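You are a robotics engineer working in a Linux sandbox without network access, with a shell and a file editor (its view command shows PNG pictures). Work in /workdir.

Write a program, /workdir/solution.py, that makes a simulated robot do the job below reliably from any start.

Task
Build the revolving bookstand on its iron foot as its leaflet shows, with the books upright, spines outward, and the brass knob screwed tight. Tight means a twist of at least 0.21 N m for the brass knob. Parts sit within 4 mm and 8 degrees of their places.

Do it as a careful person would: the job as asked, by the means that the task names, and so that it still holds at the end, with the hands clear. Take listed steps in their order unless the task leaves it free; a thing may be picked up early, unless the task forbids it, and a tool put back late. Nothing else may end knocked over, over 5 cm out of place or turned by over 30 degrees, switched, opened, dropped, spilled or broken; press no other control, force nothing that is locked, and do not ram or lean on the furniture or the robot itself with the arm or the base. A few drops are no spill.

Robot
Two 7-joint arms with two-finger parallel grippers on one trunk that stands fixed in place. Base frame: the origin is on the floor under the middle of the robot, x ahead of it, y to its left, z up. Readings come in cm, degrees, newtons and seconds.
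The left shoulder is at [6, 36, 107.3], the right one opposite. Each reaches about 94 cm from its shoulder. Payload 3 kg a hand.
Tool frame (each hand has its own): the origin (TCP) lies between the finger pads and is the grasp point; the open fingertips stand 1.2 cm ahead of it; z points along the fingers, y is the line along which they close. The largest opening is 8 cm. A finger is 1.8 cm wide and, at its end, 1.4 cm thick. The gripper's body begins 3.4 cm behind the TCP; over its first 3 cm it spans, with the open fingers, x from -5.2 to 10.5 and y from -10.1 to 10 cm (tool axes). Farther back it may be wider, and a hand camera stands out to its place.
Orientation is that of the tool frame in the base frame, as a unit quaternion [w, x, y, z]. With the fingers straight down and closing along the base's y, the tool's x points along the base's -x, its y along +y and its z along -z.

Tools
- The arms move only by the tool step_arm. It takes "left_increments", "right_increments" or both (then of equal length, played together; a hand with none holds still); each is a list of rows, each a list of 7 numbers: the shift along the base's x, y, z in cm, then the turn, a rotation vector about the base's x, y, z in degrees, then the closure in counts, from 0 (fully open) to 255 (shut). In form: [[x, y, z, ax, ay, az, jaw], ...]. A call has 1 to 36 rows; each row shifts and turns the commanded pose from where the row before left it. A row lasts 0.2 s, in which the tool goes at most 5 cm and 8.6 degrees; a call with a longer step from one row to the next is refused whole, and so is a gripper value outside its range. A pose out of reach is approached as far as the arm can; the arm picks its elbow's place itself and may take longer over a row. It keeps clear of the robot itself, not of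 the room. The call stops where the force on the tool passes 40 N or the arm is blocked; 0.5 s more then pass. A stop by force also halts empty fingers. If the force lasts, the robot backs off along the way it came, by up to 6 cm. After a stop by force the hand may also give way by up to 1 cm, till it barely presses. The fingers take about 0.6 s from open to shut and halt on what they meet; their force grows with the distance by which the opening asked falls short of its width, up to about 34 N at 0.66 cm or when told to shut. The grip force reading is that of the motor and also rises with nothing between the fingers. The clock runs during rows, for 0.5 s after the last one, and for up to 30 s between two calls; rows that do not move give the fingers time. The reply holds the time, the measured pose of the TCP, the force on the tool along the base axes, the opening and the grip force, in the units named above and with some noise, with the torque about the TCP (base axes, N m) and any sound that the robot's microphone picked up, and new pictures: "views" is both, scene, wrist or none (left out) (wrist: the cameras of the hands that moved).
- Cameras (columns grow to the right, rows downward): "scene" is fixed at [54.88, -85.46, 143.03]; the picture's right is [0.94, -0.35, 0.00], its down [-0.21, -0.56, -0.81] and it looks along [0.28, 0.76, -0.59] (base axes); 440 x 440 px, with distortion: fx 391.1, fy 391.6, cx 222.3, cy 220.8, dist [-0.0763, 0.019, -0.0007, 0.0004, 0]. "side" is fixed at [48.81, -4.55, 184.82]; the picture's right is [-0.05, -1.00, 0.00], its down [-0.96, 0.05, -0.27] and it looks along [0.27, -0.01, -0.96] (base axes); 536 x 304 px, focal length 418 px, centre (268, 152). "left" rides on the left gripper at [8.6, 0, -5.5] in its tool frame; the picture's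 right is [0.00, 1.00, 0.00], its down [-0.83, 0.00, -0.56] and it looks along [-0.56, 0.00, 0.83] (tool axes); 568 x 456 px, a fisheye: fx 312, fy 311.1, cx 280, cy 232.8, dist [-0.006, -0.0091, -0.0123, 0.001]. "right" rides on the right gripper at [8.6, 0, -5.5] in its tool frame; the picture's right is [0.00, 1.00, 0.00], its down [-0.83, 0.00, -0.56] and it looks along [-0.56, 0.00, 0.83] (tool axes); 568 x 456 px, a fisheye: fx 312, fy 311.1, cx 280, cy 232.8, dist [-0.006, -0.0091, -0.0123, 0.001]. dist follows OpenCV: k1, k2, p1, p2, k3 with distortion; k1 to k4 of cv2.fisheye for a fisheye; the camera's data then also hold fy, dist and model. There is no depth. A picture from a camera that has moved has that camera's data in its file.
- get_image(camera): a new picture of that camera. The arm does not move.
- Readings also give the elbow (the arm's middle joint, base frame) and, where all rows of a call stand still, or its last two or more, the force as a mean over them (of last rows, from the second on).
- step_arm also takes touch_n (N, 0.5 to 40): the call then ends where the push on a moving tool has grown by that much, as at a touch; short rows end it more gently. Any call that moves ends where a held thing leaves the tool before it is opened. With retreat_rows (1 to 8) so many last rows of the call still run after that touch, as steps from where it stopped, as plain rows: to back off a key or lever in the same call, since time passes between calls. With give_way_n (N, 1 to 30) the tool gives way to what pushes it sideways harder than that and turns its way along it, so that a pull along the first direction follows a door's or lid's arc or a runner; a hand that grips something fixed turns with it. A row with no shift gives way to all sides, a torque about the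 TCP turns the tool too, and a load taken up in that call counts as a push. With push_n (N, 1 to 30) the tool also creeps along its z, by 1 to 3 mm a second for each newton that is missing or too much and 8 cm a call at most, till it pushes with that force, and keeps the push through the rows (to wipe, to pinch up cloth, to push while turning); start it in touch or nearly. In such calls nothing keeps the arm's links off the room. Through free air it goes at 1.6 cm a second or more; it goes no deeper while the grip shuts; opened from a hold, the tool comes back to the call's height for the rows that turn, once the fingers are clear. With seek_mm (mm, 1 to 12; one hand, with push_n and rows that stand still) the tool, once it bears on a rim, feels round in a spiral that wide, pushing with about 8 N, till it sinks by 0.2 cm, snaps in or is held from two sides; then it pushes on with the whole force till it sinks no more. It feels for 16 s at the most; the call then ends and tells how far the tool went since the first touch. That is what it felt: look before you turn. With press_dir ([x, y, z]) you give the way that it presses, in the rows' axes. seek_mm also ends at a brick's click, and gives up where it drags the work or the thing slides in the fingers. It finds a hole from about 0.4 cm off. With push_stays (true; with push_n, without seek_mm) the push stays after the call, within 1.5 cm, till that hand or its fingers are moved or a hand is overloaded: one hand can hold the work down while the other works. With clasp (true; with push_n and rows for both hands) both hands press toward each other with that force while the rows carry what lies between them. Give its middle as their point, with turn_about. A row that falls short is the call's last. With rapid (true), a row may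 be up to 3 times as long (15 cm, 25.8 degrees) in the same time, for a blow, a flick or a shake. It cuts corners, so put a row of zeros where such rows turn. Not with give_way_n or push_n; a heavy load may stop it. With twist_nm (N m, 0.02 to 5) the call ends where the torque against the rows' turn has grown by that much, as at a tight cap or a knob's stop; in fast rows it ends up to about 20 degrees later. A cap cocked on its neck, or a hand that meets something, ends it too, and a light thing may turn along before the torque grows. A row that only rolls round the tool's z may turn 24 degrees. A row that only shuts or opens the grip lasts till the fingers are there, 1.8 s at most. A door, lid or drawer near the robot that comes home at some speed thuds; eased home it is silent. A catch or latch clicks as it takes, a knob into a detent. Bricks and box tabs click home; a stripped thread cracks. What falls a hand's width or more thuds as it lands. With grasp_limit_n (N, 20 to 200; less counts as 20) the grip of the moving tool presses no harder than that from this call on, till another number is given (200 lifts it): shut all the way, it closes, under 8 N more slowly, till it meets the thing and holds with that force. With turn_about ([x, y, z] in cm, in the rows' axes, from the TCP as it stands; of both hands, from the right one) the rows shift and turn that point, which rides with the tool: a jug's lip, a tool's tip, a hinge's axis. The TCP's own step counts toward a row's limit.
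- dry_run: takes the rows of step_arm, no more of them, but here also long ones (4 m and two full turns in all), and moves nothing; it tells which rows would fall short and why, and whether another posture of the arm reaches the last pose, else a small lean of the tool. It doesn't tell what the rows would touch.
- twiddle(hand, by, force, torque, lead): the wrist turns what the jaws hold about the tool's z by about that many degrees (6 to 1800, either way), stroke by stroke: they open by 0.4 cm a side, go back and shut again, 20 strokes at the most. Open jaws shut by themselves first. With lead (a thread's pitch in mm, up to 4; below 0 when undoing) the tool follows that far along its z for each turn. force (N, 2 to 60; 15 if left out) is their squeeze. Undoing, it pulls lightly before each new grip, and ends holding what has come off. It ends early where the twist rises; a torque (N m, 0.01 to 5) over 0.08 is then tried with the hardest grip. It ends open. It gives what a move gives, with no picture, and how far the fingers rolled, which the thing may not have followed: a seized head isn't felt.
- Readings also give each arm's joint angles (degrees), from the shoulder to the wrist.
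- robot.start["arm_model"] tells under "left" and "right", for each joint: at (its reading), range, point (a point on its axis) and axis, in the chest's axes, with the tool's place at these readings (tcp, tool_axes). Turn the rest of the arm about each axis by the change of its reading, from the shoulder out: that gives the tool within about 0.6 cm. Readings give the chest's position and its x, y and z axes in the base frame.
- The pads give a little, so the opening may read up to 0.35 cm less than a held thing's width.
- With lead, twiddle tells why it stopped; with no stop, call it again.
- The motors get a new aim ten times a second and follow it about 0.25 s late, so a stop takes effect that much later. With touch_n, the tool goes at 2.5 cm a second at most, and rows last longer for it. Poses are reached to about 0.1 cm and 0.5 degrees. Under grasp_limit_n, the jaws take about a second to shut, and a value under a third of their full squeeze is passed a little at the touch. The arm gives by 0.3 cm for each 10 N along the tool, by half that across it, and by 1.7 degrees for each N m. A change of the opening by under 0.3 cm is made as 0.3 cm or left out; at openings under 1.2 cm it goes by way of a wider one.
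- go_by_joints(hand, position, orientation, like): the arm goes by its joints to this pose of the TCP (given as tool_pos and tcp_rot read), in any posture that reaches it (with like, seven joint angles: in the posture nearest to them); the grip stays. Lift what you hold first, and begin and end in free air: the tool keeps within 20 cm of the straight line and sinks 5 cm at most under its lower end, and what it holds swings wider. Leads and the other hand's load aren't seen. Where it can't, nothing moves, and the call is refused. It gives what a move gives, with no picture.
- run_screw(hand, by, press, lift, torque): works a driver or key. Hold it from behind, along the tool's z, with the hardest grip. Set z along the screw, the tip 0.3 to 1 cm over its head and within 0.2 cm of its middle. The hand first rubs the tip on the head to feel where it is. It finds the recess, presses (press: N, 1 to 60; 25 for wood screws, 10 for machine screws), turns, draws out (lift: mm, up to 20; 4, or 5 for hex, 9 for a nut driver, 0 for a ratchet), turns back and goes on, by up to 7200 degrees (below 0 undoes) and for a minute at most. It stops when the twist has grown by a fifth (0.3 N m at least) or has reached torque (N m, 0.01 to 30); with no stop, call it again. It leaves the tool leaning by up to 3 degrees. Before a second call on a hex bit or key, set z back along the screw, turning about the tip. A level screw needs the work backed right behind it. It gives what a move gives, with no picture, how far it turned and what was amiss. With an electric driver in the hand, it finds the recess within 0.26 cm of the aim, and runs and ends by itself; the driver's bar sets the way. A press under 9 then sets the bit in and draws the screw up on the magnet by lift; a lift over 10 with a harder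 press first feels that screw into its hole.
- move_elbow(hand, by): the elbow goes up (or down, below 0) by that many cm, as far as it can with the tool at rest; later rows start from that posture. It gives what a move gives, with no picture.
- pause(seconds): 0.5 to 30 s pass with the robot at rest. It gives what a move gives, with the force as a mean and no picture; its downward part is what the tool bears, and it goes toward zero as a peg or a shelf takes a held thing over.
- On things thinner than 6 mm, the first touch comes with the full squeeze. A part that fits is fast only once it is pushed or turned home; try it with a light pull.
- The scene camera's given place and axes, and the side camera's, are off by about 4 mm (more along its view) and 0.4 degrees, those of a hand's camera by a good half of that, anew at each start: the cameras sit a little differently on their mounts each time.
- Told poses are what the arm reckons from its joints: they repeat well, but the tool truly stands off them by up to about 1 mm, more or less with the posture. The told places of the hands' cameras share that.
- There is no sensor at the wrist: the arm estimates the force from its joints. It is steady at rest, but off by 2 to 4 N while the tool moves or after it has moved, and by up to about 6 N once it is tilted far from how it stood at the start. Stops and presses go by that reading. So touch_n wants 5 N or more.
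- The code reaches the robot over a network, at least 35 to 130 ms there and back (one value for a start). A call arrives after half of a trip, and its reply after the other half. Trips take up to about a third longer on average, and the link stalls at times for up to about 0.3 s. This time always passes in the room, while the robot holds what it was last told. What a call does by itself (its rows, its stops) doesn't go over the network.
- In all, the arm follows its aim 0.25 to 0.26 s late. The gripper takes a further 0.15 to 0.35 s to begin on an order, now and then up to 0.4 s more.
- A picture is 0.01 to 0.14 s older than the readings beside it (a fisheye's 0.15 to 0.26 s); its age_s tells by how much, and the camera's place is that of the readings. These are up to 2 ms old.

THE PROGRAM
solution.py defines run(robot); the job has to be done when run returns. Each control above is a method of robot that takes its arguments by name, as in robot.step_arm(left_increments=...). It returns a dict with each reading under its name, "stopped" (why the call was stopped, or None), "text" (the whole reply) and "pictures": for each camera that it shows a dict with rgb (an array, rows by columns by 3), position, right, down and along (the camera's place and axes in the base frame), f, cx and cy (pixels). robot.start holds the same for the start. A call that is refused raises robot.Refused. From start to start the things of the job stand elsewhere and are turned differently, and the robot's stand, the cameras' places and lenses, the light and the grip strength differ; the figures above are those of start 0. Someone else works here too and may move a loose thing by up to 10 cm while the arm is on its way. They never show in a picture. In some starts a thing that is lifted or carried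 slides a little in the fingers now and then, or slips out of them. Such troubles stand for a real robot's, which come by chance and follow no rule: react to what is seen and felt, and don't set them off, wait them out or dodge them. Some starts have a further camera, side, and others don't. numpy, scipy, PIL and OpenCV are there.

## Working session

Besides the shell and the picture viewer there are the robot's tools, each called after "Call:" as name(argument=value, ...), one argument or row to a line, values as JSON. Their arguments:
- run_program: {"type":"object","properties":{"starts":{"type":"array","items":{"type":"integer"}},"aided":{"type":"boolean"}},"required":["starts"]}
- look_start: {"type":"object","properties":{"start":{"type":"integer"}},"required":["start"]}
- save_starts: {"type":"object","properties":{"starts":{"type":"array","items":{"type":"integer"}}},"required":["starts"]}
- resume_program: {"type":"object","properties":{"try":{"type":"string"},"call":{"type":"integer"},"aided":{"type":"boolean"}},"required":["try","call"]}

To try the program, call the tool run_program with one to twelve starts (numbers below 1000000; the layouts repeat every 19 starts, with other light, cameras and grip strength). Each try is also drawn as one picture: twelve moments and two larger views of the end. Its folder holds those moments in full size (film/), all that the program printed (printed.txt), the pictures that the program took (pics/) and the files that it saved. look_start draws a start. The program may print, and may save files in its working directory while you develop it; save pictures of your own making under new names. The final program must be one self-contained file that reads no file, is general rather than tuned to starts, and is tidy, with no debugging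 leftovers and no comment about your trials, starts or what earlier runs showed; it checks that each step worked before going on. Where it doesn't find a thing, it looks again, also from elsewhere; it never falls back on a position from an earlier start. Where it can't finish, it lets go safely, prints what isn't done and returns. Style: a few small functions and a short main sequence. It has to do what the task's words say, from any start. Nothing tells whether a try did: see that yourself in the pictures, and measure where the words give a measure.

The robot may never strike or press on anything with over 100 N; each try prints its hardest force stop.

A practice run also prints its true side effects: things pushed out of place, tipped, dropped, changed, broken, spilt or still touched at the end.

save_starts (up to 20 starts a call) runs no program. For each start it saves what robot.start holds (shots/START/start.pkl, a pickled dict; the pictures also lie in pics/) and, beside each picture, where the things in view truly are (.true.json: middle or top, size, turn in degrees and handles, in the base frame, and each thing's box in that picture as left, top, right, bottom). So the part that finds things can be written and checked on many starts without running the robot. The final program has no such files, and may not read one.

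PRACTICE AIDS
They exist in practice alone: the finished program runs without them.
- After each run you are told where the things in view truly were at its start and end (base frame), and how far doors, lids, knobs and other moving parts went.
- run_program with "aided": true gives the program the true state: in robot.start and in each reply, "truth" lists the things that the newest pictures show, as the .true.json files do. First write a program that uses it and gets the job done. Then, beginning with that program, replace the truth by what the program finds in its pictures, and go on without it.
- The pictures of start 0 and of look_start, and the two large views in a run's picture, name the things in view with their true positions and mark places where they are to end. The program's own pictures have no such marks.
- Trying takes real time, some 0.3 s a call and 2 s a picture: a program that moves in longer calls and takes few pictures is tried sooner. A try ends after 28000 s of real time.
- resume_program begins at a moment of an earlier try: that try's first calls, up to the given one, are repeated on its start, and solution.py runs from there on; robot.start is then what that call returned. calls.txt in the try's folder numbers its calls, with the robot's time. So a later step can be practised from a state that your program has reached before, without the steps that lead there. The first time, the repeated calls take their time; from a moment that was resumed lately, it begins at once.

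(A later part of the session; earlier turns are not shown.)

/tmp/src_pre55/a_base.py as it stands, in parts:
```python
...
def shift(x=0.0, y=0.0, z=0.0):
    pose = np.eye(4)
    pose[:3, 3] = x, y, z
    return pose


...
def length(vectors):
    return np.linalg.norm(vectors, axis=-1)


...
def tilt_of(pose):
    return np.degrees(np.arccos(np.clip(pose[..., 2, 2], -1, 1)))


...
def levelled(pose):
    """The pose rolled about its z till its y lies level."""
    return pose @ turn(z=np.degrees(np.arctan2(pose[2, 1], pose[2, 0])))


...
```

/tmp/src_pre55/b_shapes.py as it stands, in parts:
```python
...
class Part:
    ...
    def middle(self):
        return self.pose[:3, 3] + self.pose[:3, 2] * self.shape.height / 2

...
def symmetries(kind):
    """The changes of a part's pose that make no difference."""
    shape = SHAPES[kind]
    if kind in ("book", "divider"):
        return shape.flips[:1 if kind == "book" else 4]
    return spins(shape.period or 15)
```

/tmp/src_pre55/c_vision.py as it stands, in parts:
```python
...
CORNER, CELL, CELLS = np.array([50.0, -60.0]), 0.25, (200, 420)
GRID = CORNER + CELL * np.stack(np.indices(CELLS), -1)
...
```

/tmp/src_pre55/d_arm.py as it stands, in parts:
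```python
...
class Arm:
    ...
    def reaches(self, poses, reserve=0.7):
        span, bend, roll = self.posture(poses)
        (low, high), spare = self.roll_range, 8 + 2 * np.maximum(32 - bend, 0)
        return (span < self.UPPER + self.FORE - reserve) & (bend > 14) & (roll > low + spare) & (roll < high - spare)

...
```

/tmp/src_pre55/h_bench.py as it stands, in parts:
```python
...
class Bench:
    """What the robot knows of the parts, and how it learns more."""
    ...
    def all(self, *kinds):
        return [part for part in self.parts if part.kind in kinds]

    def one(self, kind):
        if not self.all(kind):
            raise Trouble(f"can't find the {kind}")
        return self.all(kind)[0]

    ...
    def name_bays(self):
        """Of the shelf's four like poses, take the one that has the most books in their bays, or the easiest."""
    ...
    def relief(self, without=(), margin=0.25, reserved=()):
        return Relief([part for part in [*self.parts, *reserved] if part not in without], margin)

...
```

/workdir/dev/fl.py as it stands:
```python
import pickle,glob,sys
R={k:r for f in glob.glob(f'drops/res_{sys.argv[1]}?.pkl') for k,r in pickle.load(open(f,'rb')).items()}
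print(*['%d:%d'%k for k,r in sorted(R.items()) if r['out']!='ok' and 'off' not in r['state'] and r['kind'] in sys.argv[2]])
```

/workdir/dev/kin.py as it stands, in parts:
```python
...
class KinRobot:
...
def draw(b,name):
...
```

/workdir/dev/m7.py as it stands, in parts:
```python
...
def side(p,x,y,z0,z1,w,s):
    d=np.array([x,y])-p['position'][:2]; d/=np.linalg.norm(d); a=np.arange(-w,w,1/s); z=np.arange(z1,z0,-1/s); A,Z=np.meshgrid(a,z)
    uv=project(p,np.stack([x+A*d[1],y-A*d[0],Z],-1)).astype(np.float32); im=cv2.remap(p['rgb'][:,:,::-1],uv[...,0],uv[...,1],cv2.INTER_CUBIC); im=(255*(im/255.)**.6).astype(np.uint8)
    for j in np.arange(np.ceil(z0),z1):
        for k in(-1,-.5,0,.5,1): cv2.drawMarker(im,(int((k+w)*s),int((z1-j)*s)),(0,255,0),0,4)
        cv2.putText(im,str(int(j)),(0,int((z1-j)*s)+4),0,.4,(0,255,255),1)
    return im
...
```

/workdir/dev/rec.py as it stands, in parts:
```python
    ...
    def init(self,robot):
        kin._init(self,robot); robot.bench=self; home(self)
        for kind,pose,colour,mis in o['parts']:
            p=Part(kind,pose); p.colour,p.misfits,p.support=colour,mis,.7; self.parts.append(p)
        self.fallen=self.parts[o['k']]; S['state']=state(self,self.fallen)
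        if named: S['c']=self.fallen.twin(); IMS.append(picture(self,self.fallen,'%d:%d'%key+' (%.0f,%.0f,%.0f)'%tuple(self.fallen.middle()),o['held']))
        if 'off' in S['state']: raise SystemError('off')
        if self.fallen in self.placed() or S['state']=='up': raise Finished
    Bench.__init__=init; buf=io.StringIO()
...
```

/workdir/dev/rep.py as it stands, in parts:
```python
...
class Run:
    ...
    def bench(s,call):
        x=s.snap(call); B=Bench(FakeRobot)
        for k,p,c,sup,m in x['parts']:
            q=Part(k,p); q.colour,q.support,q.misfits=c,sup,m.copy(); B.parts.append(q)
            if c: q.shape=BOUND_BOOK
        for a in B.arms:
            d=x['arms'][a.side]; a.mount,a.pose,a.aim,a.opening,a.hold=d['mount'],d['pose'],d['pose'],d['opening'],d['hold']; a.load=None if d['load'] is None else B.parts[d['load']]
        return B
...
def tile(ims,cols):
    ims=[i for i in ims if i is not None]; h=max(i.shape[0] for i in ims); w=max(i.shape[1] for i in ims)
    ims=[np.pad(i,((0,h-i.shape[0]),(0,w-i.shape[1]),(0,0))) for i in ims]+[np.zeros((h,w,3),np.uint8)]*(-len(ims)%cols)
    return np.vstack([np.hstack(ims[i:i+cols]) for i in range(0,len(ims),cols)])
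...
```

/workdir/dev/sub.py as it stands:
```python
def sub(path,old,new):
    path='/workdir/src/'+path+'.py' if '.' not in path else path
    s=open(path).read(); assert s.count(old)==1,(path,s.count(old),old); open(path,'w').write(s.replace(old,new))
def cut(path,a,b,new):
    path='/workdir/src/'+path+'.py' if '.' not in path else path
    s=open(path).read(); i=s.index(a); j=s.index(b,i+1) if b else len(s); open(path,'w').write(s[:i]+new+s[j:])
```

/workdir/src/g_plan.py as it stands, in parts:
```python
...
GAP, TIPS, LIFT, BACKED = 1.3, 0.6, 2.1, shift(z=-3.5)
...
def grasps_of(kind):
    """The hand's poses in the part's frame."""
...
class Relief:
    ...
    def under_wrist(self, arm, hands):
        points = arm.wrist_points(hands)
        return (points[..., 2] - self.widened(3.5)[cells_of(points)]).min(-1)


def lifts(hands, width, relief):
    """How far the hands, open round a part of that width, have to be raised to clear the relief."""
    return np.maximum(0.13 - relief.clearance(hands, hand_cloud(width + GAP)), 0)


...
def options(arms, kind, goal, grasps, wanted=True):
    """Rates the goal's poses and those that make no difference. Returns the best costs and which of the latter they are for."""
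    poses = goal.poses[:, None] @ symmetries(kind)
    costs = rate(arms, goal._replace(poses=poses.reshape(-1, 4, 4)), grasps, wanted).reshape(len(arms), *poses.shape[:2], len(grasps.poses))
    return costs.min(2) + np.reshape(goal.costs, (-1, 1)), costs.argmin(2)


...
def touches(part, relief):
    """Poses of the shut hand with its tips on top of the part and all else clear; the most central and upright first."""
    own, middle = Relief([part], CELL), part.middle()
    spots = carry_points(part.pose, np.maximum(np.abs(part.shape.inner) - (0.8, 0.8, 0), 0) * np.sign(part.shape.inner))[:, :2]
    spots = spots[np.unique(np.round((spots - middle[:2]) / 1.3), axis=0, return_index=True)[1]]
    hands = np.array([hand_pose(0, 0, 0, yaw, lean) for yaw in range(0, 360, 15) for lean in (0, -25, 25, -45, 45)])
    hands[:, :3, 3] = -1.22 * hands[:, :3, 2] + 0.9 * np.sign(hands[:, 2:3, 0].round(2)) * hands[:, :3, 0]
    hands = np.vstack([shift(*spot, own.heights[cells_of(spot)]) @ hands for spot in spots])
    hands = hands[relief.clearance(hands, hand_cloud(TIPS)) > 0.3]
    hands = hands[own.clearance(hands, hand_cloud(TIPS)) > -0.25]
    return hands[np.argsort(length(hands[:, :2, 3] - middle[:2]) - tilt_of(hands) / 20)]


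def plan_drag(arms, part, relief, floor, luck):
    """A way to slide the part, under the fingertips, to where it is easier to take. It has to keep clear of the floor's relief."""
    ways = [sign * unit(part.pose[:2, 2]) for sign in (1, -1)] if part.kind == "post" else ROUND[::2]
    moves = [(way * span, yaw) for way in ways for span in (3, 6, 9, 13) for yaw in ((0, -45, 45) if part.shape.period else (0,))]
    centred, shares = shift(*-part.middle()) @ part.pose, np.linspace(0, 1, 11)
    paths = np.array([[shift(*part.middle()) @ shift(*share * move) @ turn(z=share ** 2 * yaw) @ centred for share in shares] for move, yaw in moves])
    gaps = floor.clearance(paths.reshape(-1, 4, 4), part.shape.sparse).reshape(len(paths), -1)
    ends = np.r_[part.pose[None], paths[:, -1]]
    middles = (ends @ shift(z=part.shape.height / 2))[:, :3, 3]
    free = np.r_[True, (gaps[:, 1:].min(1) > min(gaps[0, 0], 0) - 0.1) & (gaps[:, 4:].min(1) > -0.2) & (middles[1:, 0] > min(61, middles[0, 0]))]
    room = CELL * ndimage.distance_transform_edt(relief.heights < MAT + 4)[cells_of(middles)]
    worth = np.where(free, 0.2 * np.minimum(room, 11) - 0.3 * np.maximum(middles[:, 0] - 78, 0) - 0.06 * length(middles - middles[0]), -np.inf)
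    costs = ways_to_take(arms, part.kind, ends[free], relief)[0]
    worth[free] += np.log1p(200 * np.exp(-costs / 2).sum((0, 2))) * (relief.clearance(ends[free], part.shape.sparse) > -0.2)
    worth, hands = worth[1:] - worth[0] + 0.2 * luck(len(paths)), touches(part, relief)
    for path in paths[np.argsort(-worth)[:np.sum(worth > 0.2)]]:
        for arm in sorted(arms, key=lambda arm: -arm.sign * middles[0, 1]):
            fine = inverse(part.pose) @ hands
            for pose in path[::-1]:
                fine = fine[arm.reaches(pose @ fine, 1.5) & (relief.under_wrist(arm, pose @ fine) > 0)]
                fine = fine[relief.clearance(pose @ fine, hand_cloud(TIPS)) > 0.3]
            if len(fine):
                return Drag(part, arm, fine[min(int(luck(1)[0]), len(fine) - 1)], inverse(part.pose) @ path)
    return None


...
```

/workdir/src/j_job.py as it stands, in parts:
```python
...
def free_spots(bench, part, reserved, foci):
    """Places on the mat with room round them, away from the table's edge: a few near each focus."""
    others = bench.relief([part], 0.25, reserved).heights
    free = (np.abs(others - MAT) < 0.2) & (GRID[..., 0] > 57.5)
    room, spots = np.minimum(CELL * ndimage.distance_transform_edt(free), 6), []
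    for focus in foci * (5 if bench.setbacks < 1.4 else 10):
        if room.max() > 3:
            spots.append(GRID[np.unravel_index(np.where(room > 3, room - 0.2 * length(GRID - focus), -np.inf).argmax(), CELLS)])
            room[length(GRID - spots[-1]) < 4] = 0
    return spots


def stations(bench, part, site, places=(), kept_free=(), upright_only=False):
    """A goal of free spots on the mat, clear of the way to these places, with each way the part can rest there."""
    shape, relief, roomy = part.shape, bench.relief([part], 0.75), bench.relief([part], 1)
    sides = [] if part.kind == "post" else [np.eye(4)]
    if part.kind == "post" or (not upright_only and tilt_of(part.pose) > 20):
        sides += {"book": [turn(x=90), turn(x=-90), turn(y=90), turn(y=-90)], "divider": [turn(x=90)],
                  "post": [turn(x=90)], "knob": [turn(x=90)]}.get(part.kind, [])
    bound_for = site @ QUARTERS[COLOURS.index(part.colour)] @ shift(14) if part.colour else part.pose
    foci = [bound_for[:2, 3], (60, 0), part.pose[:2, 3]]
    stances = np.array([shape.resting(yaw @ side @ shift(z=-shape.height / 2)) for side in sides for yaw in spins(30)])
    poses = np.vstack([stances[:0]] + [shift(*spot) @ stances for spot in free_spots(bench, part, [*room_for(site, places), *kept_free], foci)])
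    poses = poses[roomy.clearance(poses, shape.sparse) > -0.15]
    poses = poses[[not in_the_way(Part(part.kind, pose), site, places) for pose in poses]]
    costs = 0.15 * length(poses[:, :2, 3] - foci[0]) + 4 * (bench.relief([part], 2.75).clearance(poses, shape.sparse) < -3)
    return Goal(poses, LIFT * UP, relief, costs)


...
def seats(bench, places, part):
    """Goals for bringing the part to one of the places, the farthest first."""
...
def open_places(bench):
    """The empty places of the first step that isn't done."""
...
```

View /workdir/v/a.png

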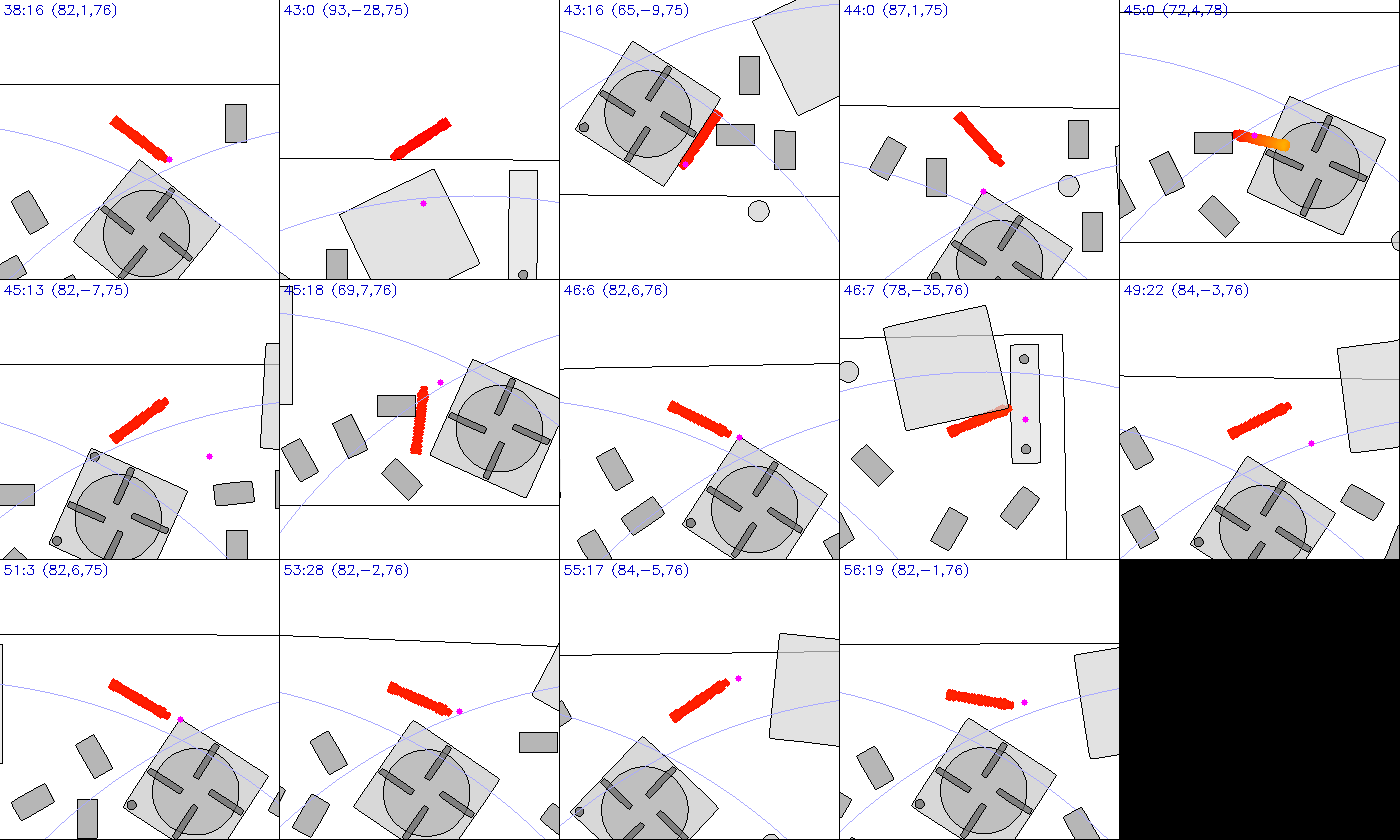

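```bash
cd /workdir/dev && cat > why.py <<'E'
import kin
from kin import *
def load(key):
    n,i=map(int,key.split(':')); o=pickle.load(open(f'drops/{n}.pkl','rb'))[i]; b=Bench(KinRobot(o['n']))
    for kind,pose,colour,mis in o['parts']:
        p=Part(kind,pose); p.colour,p.misfits,p.support=colour,mis,.7; b.parts.append(p)
    return b,b.parts[o['k']]
if __name__=='__main__':
  for key in sys.argv[1:]:
    b,q=load(key); rel=b.relief([q,*b.all('book')])
    if not q.shape.period: q.pose=levelled(q.pose)
    g=grasps_of(q.kind); H=((q.pose@symmetries(q.kind))[:,None]@g.approaches); W=np.broadcast_to(g.spreads,H.shape[:2]); sl=np.broadcast_to(~np.isclose(g.approaches[:,2,1],0),H.shape[:2])
    f=(180-tilt_of(H)<62)&(np.abs(H[...,2,1])<np.where(sl,.15,.55)); H,W=H[f],W[f]; out=[]
    for a in b.arms:
        r=a.reaches(H)&a.reaches(H@BACKED)&a.reaches(shift(z=1)@H); w=rel.under_wrist(a,H)
        l=np.array([lifts(h[None],x,rel)[0]<=np.abs(h[2,:3])@(0.9,0,1.22)-.2 if k else False for h,x,k in zip(H,W,r)])
        out.append('%s reach %d +hand %d +wrist %d best %.1f'%(a.side[0],r.sum(),l.sum(),(l&(w>0)).sum(),w[l].max() if l.any() else -99))
        T=touches(q,rel); r=a.reaches(T,1.5); w=rel.under_wrist(a,T); out.append('(touch %d %d %.1f)'%(r.sum(),(r&(w>0)).sum(),w[r].max() if r.any() else -99))
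    print(key,q.middle()[:2],*out)
E
python3 why.py $(python3 fl.py d post)
```

```text
38:16 [81.86  0.97] l reach 64 +hand 0 +wrist 0 best -99.0 (touch 9 0 -0.3) r reach 53 +hand 0 +wrist 0 best -99.0 (touch 0 0 -99.0)
43:0 [ 92.92 -28.38] l reach 0 +hand 0 +wrist 0 best -99.0 (touch 0 0 -99.0) r reach 12 +hand 1 +wrist 1 best 1.9 (touch 6 6 9.3)
43:16 [65.26 -9.41] l reach 225 +hand 0 +wrist 0 best -99.0 (touch 0 0 -99.0) r reach 378 +hand 0 +wrist 0 best -99.0 (touch 0 0 -99.0)
44:0 [86.65  0.81] l reach 3 +hand 0 +wrist 0 best -99.0 (touch 0 0 -99.0) r reach 17 +hand 0 +wrist 0 best -99.0 (touch 0 0 -99.0)
45:0 [71.68  4.07] l reach 398 +hand 10 +wrist 10 best 13.6 (touch 26 26 12.5) r reach 300 +hand 0 +wrist 0 best -99.0 (touch 0 0 -99.0)
45:13 [81.96 -7.12] l reach 65 +hand 0 +wrist 0 best -99.0 (touch 0 0 -99.0) r reach 134 +hand 4 +wrist 2 best 8.7 (touch 7 1 7.6)
45:18 [69.25  7.35] l reach 341 +hand 4 +wrist 4 best 11.8 (touch 114 114 17.5) r reach 279 +hand 0 +wrist 0 best -99.0 (touch 20 20 13.1)
46:6 [81.79  5.82] l reach 122 +hand 10 +wrist 10 best 7.1 (touch 55 29 10.5) r reach 23 +hand 0 +wrist 0 best -99.0 (touch 0 0 -99.0)
46:7 [ 78.11 -35.14] l reach 0 +hand 0 +wrist 0 best -99.0 (touch 0 0 -99.0) r reach 398 +hand 14 +wrist 14 best 15.3 (touch 224 224 17.3)
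49:22 [84.03 -2.59] l reach 57 +hand 0 +wrist 0 best -99.0 (touch 0 0 -99.0) r reach 50 +hand 0 +wrist 0 best -99.0 (touch 19 0 -2.2)
51:3 [82.1   5.96] l reach 113 +hand 13 +wrist 7 best 7.2 (touch 44 20 8.0) r reach 19 +hand 0 +wrist 0 best -99.0 (touch 0 0 -99.0)
53:28 [81.8  -2.04] l reach 51 +hand 0 +wrist 0 best -99.0 (touch 2 1 0.7) r reach 67 +hand 0 +wrist 0 best -99.0 (touch 2 0 -3.2)
55:17 [84.23 -4.88] l reach 37 +hand 0 +wrist 0 best -99.0 (touch 0 0 -99.0) r reach 70 +hand 1 +wrist 0 best -4.8 (touch 34 10 10.7)
56:19 [81.94 -1.46] l reach 62 +hand 0 +wrist 0 best -99.0 (touch 0 0 -99.0) r reach 60 +hand 0 +wrist 0 best -99.0 (touch 1 1 7.1)
```

```bash
cd /workdir/dev && cat > why2.py <<'E'
from why import *
for key in sys.argv[1:]:
    b,q=load(key); q.pose=levelled(q.pose); g=grasps_of(q.kind); site=b.one('shelf').pose; b.name_bays()
    st=stations(b,q,site); L,_=options(b.arms,q.kind,st,g,g.spreads==g.widths)
    name=lambda i:'%.1f/%d'%(g.poses[i,2,3],round(np.degrees(np.arctan2(g.poses[i,0,2],-g.poses[i,2,2]))))
    print(key,'stations',len(st.poses),[sorted({name(i) for i in np.nonzero(np.isfinite(L[a]).any(0)&g.final)[0]}) for a in (0,1)])
    for goal in seats(b,open_places(b),q):
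        C,_=options(b.arms,q.kind,goal,g,g.spreads==g.widths)
        print('  ',goal.poses[0,:2,3],[' '.join(name(i) for i in np.nonzero(np.isfinite(C[a,0]))[0]) for a in (0,1)])
E
python3 why2.py 46:7 45:13 | cut -c1-600
```

```text
46:7 stations 102 [['7.8/-105', '7.8/-90', '7.8/105', '7.8/30', '7.8/60', '9.0/30', '9.0/45', '9.0/60', '9.0/75'], ['7.8/-120', '7.8/-60', '7.8/-75', '7.8/-90', '7.8/105', '7.8/30', '7.8/45', '7.8/60', '7.8/75', '7.8/90', '9.0/-105', '9.0/-60', '9.0/-75', '9.0/105', '9.0/30', '9.0/45', '9.0/60', '9.0/75', '9.0/90']]
   [78.13 -0.06] ['9.0/-30 9.0/-15 7.8/-15', '9.0/-30 9.0/-15 7.8/-30 7.8/-15']
   [59.87 -3.94] ['9.0/-30 9.0/-15 9.0/0 9.0/15 9.0/30 9.0/60 7.8/-30 7.8/-15 7.8/0 7.8/15 7.8/30 7.8/60', '9.0/-30 9.0/-15 9.0/0 9.0/15 9.0/30 9.0/45 9.0/60 7.8/-30 7.8/-15 7.8/0 7.8/15 7.8/30 7.8/45 7.8/60']
   [ 70.94 -11.13] ['9.0/-30 9.0/-15 9.0/30 9.0/45 7.8/-15 7.8/30 7.8/45', '9.0/-30 9.0/-15 9.0/0 9.0/15 9.0/30 9.0/45 9.0/60 7.8/-30 7.8/-15 7.8/0 7.8/15 7.8/30 7.8/45 7.8/60']
45:13 stations 171 [['7.8/-105', '7.8/-75', '7.8/-90', '7.8/75', '7.8/90', '9.0/-105', '9.0/-120', '9.0/-75', '9.0/-90', '9.0/105', '9.0/45', '9.0/75', '9.0/90'], ['7.8/-105', '7.8/-75', '7.8/-90', '7.8/105', '7.8/60', '7.8/75', '7.8/90', '9.0/-105', '9.0/-120', '9.0/-75', '9.0/-90', '9.0/105', '9.0/90']]
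   [ 71.34 -12.71] ['9.0/-30 9.0/-15 7.8/-30 7.8/-15', '9.0/-30 9.0/-15 9.0/0 9.0/15 9.0/30 9.0/45 9.0/60 7.8/-30 7.8/-15 7.8/0 7.8/15 7.8/30 7.8/45 7.8/60']
```

```bash
cd /workdir/dev && python3 - <<'E'
from sub import *
sub('rec.py',"    if named:\n        print(","    if named:\n        pickle.dump(dict(n=o['n'],k=R.bench.parts.index(R.bench.fallen),parts=[(p.kind,p.pose,p.colour,p.misfits) for p in R.bench.parts]),open('/tmp/end_%d:%d.pkl'%key,'wb'))\n        print(")
sub('why.py',"n,i=map(int,key.split(':')); o=pickle.load(open(f'drops/{n}.pkl','rb'))[i];","n,i=map(int,key.strip('e').split(':')); o=pickle.load(open(f'drops/{n}.pkl','rb'))[i] if key[-1]!='e' else pickle.load(open(f'/tmp/end_{n}:{i}.pkl','rb'));")
E
export OMP_NUM_THREADS=1; python3 rec.py -e x 46:7 45:13 45:0 45:18 46:6 51:3 43:0 56:19 2>&1 | cut -c1-150; python3 why.py 46:7e 45:13e 45:0e 45:18e 46:6e 51:3e 43:0e 56:19e; python3 why2.py 46:7e 45:0e 46:6e| cut -c1-600
```

```text
46:7 post lean FAIL no way to take  ..*Rpos:aside(30) 4s
45:13 post flat-near FAIL no way to take   1s
45:0 post lean-near FAIL no way to take  Lboo:aside *Lpos:aside(15) *Lpos:aside(15) ...*pos:drag3 Lboo:aside 12s
45:18 post flat-near FAIL no way to take  Lboo:aside *pos:drag3 *Lpos:aside ...*pos:drag3 Lboo:aside ('carry', 'load', 'post', 'shelf', 3) ('carry', '
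46:6 post flat-near FAIL no way to take  .*pos:drag3 Lboo:aside 5s
51:3 post flat-near FAIL no way to take  .Lboo:aside 2s
43:0 post flat FAIL no way to take  . 1s
56:19 post flat-near FAIL no way to take  *pos:drag9 . 2s
46:7e [82. -9.] l reach 4 +hand 0 +wrist 0 best -99.0 (touch 0 0 -99.0) r reach 157 +hand 23 +wrist 21 best 11.9 (touch 24 22 12.8)
45:13e [81.96 -7.12] l reach 65 +hand 0 +wrist 0 best -99.0 (touch 0 0 -99.0) r reach 134 +hand 4 +wrist 2 best 8.7 (touch 7 1 7.6)
45:0e [80.75  7.5 ] l reach 172 +hand 59 +wrist 59 best 11.5 (touch 86 82 12.3) r reach 21 +hand 0 +wrist 0 best -99.0 (touch 0 0 -99.0)
45:18e [79.25  8.5 ] l reach 232 +hand 82 +wrist 80 best 12.3 (touch 134 134 14.2) r reach 31 +hand 0 +wrist 0 best -99.0 (touch 0 0 -99.0)
46:6e [83.11  8.52] l reach 117 +hand 15 +wrist 14 best 7.1 (touch 71 49 10.4) r reach 10 +hand 0 +wrist 0 best -99.0 (touch 0 0 -99.0)
51:3e [82.1   5.96] l reach 113 +hand 8 +wrist 6 best 7.2 (touch 17 15 8.0) r reach 19 +hand 0 +wrist 0 best -99.0 (touch 0 0 -99.0)
43:0e [ 92.92 -28.38] l reach 0 +hand 0 +wrist 0 best -99.0 (touch 0 0 -99.0) r reach 12 +hand 1 +wrist 1 best 1.9 (touch 6 6 9.3)
56:19e [ 80.44 -10.33] l reach 16 +hand 0 +wrist 0 best -99.0 (touch 0 0 -99.0) r reach 164 +hand 30 +wrist 29 best 12.5 (touch 130 128 13.0)
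46:7e stations 157 [['7.8/-105', '7.8/-120', '7.8/120', '7.8/30', '9.0/-105', '9.0/-120', '9.0/105', '9.0/30', '9.0/45'], ['7.8/-105', '7.8/-120', '7.8/-90', '7.8/105', '7.8/120', '7.8/30', '7.8/90', '9.0/-120', '9.0/30', '9.0/45']]
   [ 70.94 -11.13] ['9.0/-30 9.0/-15 9.0/30 9.0/45 7.8/-15 7.8/30 7.8/45', '9.0/-30 9.0/-15 9.0/0 9.0/15 9.0/30 9.0/45 9.0/60 7.8/-30 7.8/-15 7.8/0 7.8/15 7.8/30 7.8/45 7.8/60']
45:0e stations 180 [['7.8/-105', '7.8/-120', '7.8/-60', '7.8/-90', '7.8/105', '7.8/60', '7.8/75', '7.8/90', '9.0/-105', '9.0/-120', '9.0/-75', '9.0/-90', '9.0/105', '9.0/60', '9.0/75', '9.0/90'], ['7.8/-105', '7.8/-120', '7.8/-75', '7.8/-90', '7.8/105', '7.8/120', '7.8/60', '7.8/75', '7.8/90', '9.0/-105', '9.0/-120', '9.0/-75', '9.0/-90', '9.0/105', '9.0/75', '9.0/90']]
   [ 71.34 -12.71] ['9.0/-30 9.0/-15 7.8/-30 7.8/-15', '9.0/-30 9.0/-15 9.0/0 9.0/15 9.0/30 9.0/45 9.0/60 7.8/-30 7.8/-15 7.8/0 7.8/15 7.8/30 7.8/45 7.8/60']
46:6e stations 160 [['7.8/-105', '7.8/-120', '7.8/-75', '7.8/-90', '7.8/105', '7.8/120', '7.8/30', '7.8/60', '7.8/75', '7.8/90', '9.0/-105', '9.0/-120', '9.0/-60', '9.0/-75', '9.0/-90', '9.0/105', '9.0/30', '9.0/45', '9.0/60', '9.0/75', '9.0/90'], ['7.8/30', '9.0/30', '9.0/45']]
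   [ 70.94 -11.13] ['9.0/-30 9.0/-15 9.0/30 9.0/45 7.8/-15 7.8/30 7.8/45', '9.0/-30 9.0/-15 9.0/0 9.0/15 9.0/30 9.0/45 9.0/60 7.8/-30 7.8/-15 7.8/0 7.8/15 7.8/30 7.8/45 7.8/60']
```

View /workdir/v/a.png

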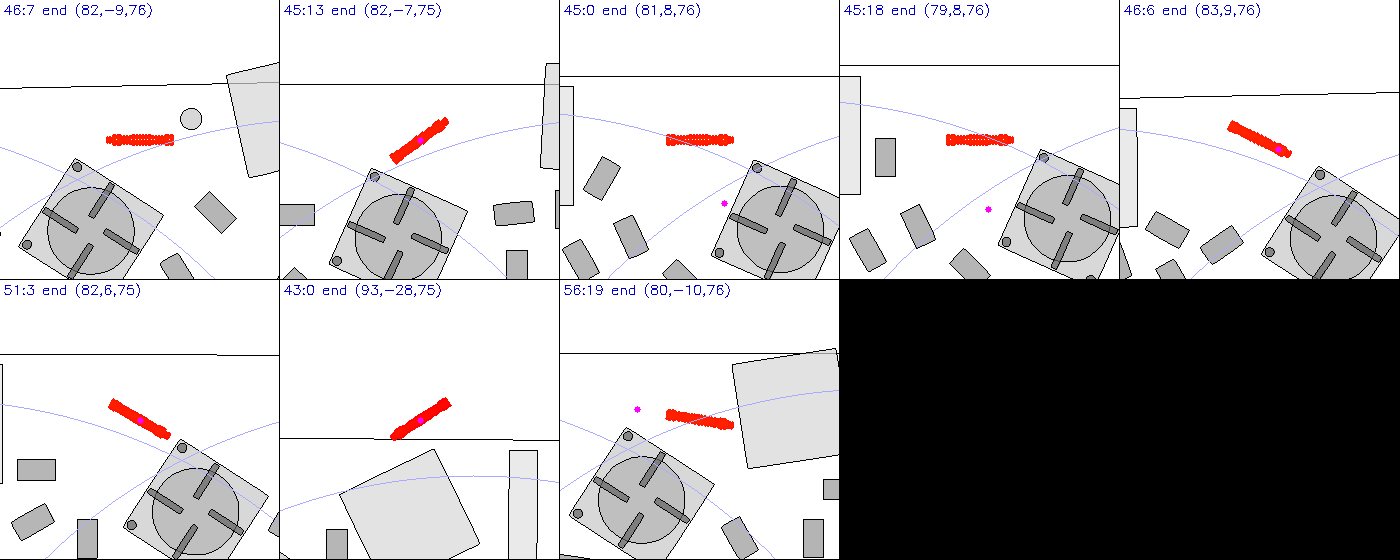

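```bash
cd /workdir/dev && cat > why3.py <<'E'
from why import *
from rep import tile
ims=[]
for key in sys.argv[1:]:
    b,q=load(key); b.name_bays(); site=b.one('shelf').pose
    if not q.shape.period: q.pose=levelled(q.pose)
    st=stations(b,q,site); MOVES.clear(); MOVES.extend((p[:3,3],(p@shift(z=q.shape.height))[:3,3]) for p in st.poses)
    draw(b,'x'); ims.append(cv2.resize(cv2.imread('/workdir/v/kx.png'),None,fx=.7,fy=.7,interpolation=cv2.INTER_AREA))
cv2.imwrite('/workdir/v/a.png',tile(ims,2))
E
python3 why3.py 46:7e 45:0e 51:3e 56:19e
```

```text
(no output)
```

View /workdir/v/a.png

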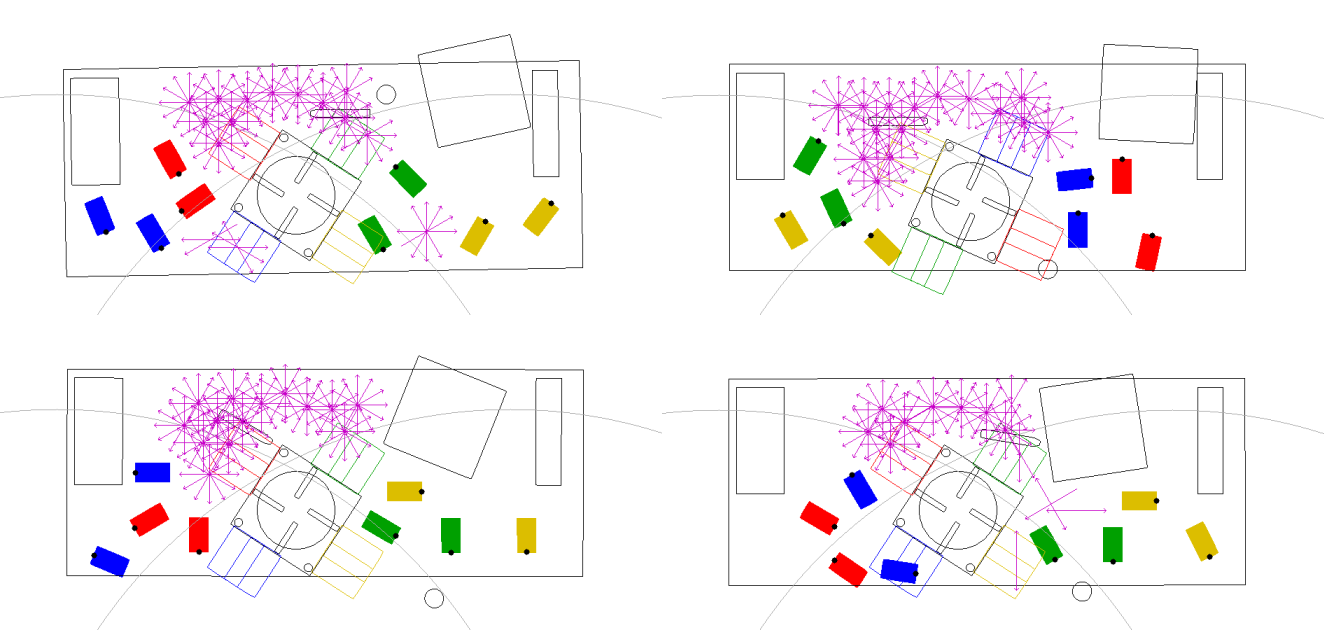

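```bash
cd /workdir/dev && cat > _e.py <<'E'
from sub import *
sub('j_job','''    """Places on the mat with room round them, away from the table's edge: a few near each focus."""
''','''    """Places on the mat with room round them, in easy reach and away from the table's edge: a few near each focus."""
''')
sub('j_job','''    for focus in foci * (5 if bench.setbacks < 1.4 else 10):
        if room.max() > 3:
            spots.append(GRID[np.unravel_index(np.where(room > 3, room - 0.2 * length(GRID - focus), -np.inf).argmax(), CELLS)])
''','''    stretch = np.maximum(np.min([length(GRID - arm.shoulder[:2]) for arm in bench.arms], 0), 74)
    for focus in foci * (5 if bench.setbacks < 1.4 else 10):
        if room.max() > 3:
            worth = np.where(room > 3, room - 0.2 * length(GRID - focus) - 0.7 * stretch, -np.inf)
            spots.append(GRID[np.unravel_index(worth.argmax(), CELLS)])
''')
sub('j_job','''    foci = [bound_for[:2, 3], (60, 0), part.pose[:2, 3]]
''','''    foci = [bound_for[:2, 3], (60, 0), *([part.pose[:2, 3]] if tilt_of(part.pose) < 20 else [(72, 28), (72, -32)])]
''')
E
python3 _e.py; export OMP_NUM_THREADS=1; python3 rec.py x $(python3 fl.py d post) 2>&1 | cut -c1-200 > /tmp/o1 & python3 rec.py x $(python3 fl.py d divider,book,knob,top) 2>&1 | cut -c1-200; wait; cat /tmp/o1; python3 rec.py x $(python3 fl.py d divider,book,knob,top) > /dev/null
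```

```text
39:3 divider lean-near FAIL loop Lboo:aside Lboo:aside Lboo:aside Lboo:aside Lboo:aside 9s
40:27 top lean-near FAIL Not in place: t *top:drag9(lean) *top:drag3(lean) *top:drag3(lean) *top:drag3(lean) *top:drag3(lean) *top:drag3(lean) *top:drag3(lean) *top:drag3(lean) *top:drag3(lean) *top:d
41:4 divider flat-near FAIL no way to take  Lboo:aside 4s
42:6 divider flat FAIL no way to take  Lboo:aside *div:drag6 .Lboo:aside *div:drag3 9s
42:13 divider lean ok ...*div:drag3(lean) *div:drag3(lean) *div:drag6(lean) Lboo:aside *div:drag3 *div:drag3 *div:drag3 *div:drag3 *div:drag3 *div:drag3 *div:drag3 *div:drag3 *div:drag3 *div:drag3 *di
42:18 divider flat-near FAIL no way to take  *div:drag3 *div:drag13 . ('drag', 'unreachable', 6) ('drag', 'unreachable', 6) 3s
44:20 book flat-near FAIL no way to take  Rboo:aside(30) Rboo:aside(30) ........Lboo:aside(15) Rboo:aside(15) 15s
46:29 book flat-near FAIL loop boo:drag3 Rboo:aside Rboo:aside Rboo:aside Rboo:aside 12s
48:1 divider lean-near FAIL no way to take  div:drag9 2s
49:23 divider up-high-near FAIL no way to take  Lboo:aside 1s
50:9 knob up-near FAIL no way to take  Rboo:aside Lboo:aside Lboo:aside(15) ................. 9s
51:9 divider up-high-near FAIL no way to take  Lboo:aside Lboo:aside 2s
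53:0 book flat FAIL no way to take  Rboo:aside Rfoo:aside .Rboo:aside Rboo:aside(15) ............. 16s
55:0 divider lean-near FAIL Not in place: d Rboo:aside Lboo:aside Lboo:aside Lboo:aside div:drag13 div:drag13 div:drag6 div:drag3 div:drag3 div:drag3 div:drag3 div:drag3 div:drag3 div:drag3 div:drag3 
38:16 post flat-near FAIL Not in place: p Rboo:aside Rboo:aside pos:drag9 pos:drag9 pos:drag3 pos:drag3 pos:drag3 pos:drag3 pos:drag3 pos:drag3 pos:drag3 pos:drag3 pos:drag3 pos:drag6 pos:drag3 pos:dr
43:0 post flat ok .*Rpos:aside(45) *Rpos:ok(45) 4s
43:16 post flat-near FAIL loop Rboo:aside Rboo:aside Rboo:aside pos:drag9 Rboo:aside Rboo:aside Rboo:aside Rboo:aside 13s
44:0 post flat-near FAIL no way to take  Lboo:aside Lboo:aside Lboo:aside(45) Lboo:aside(30) pos:drag9 4s
45:0 post lean-near ok Lboo:aside *Lpos:aside(15) ...*Lpos:aside(15) *Rpos:ok(30) 9s
45:13 post flat-near ok *Rpos:aside(30) *Rpos:aside(15) *Rpos:ok(45) 6s
45:18 post flat-near ok Lboo:aside *pos:drag3 *Lpos:aside ...*Lpos:aside(15) *Lpos:aside *Rpos:ok(30) ('pick', 'hand', 'post', 3) 12s
46:6 post flat-near FAIL no way to take  .*pos:drag3 Lboo:aside 7s
46:7 post lean ok ..*Rpos:aside(30) *Rpos:ok(60) 3s
49:22 post flat-near FAIL Not in place: p Rboo:aside Rboo:aside pos:drag9 pos:drag3 pos:drag3 pos:drag3 pos:drag3 pos:drag3 pos:drag3 pos:drag3 pos:drag3 pos:drag6 pos:drag6 pos:drag9 pos:drag6 pos:dr
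51:3 post flat-near FAIL no way to take  .Lboo:aside 3s
53:28 post flat-near FAIL loop Rboo:aside Rboo:aside Rboo:aside Rboo:aside Rboo:aside 7s
55:17 post flat FAIL no way to take  Rboo:aside Rboo:aside pos:drag9 pos:drag3 6s
56:19 post flat-near ok *pos:drag9 .*Rpos:aside Rboo:aside *Rpos:ok(60) 7s
```

View /workdir/v/a.png

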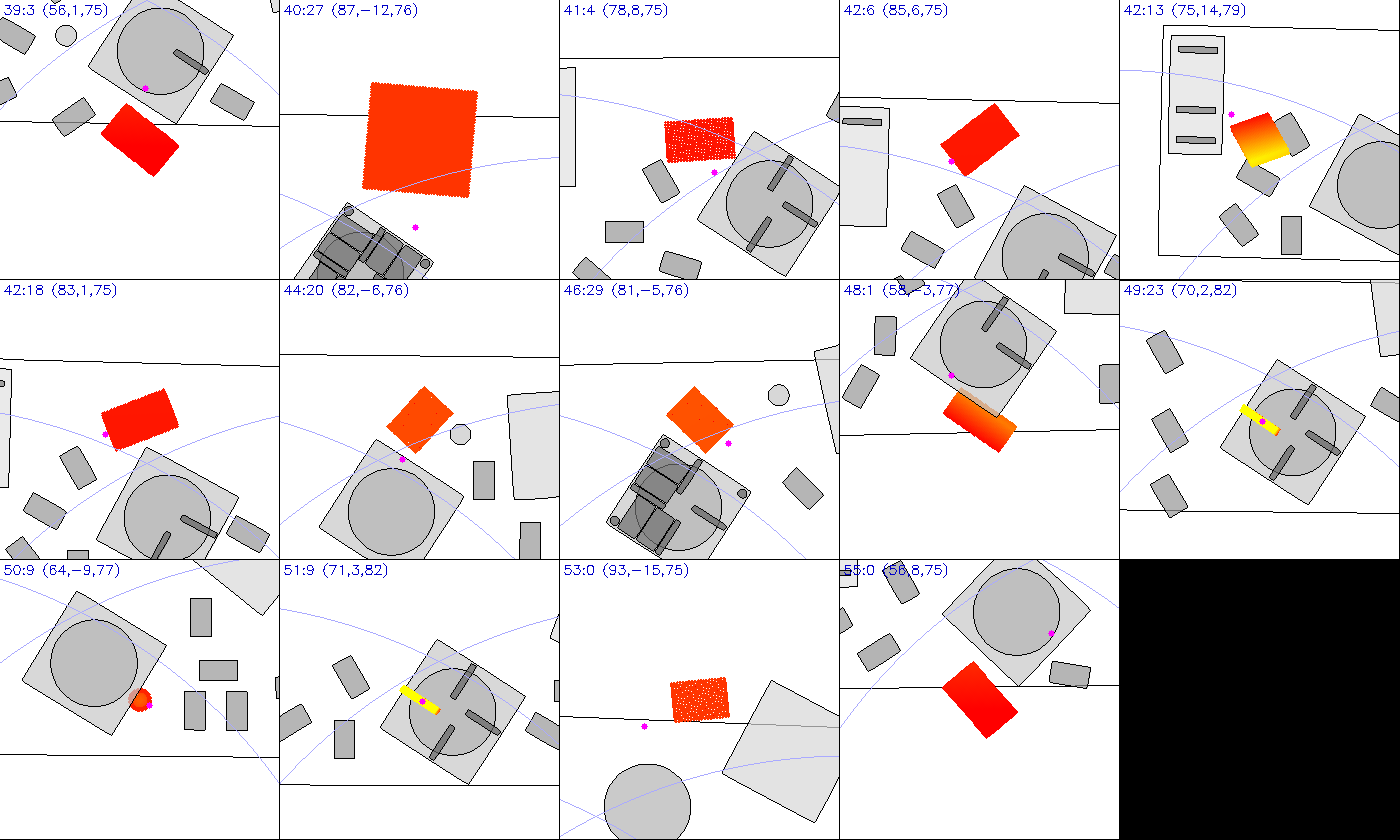

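```bash
cd /workdir/dev && cat > _e.py <<'E'
from sub import *
sub('g_plan','for lean in (0, -25, 25, -45, 45)])','for lean in (0, -10, 10, -20, 20, -30, 30, -45, 45)])')
sub('g_plan','arm.reaches(pose @ fine, 1.5)','arm.reaches(pose @ fine)')
E
python3 _e.py; export OMP_NUM_THREADS=1; python3 why.py 49:23 51:9 39:3 55:0 48:1 41:4 42:6 42:18 44:20 46:29 53:0 38:16 44:0 49:22 53:28 55:17 50:9; python3 why2.py 49:23 | cut -c1-300
```

```text
49:23 [70.27  1.68] l reach 74 +hand 41 +wrist 41 best 24.6 (touch 453 453 26.0) r reach 45 +hand 12 +wrist 12 best 18.4 (touch 381 381 22.1)
51:9 [70.74  2.67] l reach 74 +hand 41 +wrist 41 best 24.7 (touch 446 446 26.1) r reach 44 +hand 13 +wrist 13 best 18.8 (touch 356 356 22.0)
39:3 [56.33  0.94] l reach 40 +hand 0 +wrist 0 best -99.0 (touch 1485 1485 19.3) r reach 35 +hand 0 +wrist 0 best -99.0 (touch 1554 1554 18.6)
55:0 [55.94  8.25] l reach 40 +hand 0 +wrist 0 best -99.0 (touch 1149 1149 19.5) r reach 32 +hand 0 +wrist 0 best -99.0 (touch 1302 1302 18.3)
49:23 stations 150 [['9.4/-15', '9.4/-30', '9.4/0', '9.4/15', '9.4/30'], ['9.4/-15', '9.4/-30', '9.4/0', '9.4/15', '9.4/30']]
   [70.02  1.35] ['9.4/0 9.4/15 9.4/30', '']Traceback (most recent call last):
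  File "/workdir/dev/why.py", line 17, in <module>
    out.append('%s reach %d +hand %d +wrist %d best %.1f'%(a.side[0],r.sum(),l.sum(),(l&(w>0)).sum(),w[l].max() if l.any() else -99))
                                                                                      ~^^~~~~
TypeError: ufunc 'bitwise_and' not supported for the input types, and the inputs could not be safely coerced to any supported types according to the casting rule ''safe''
```

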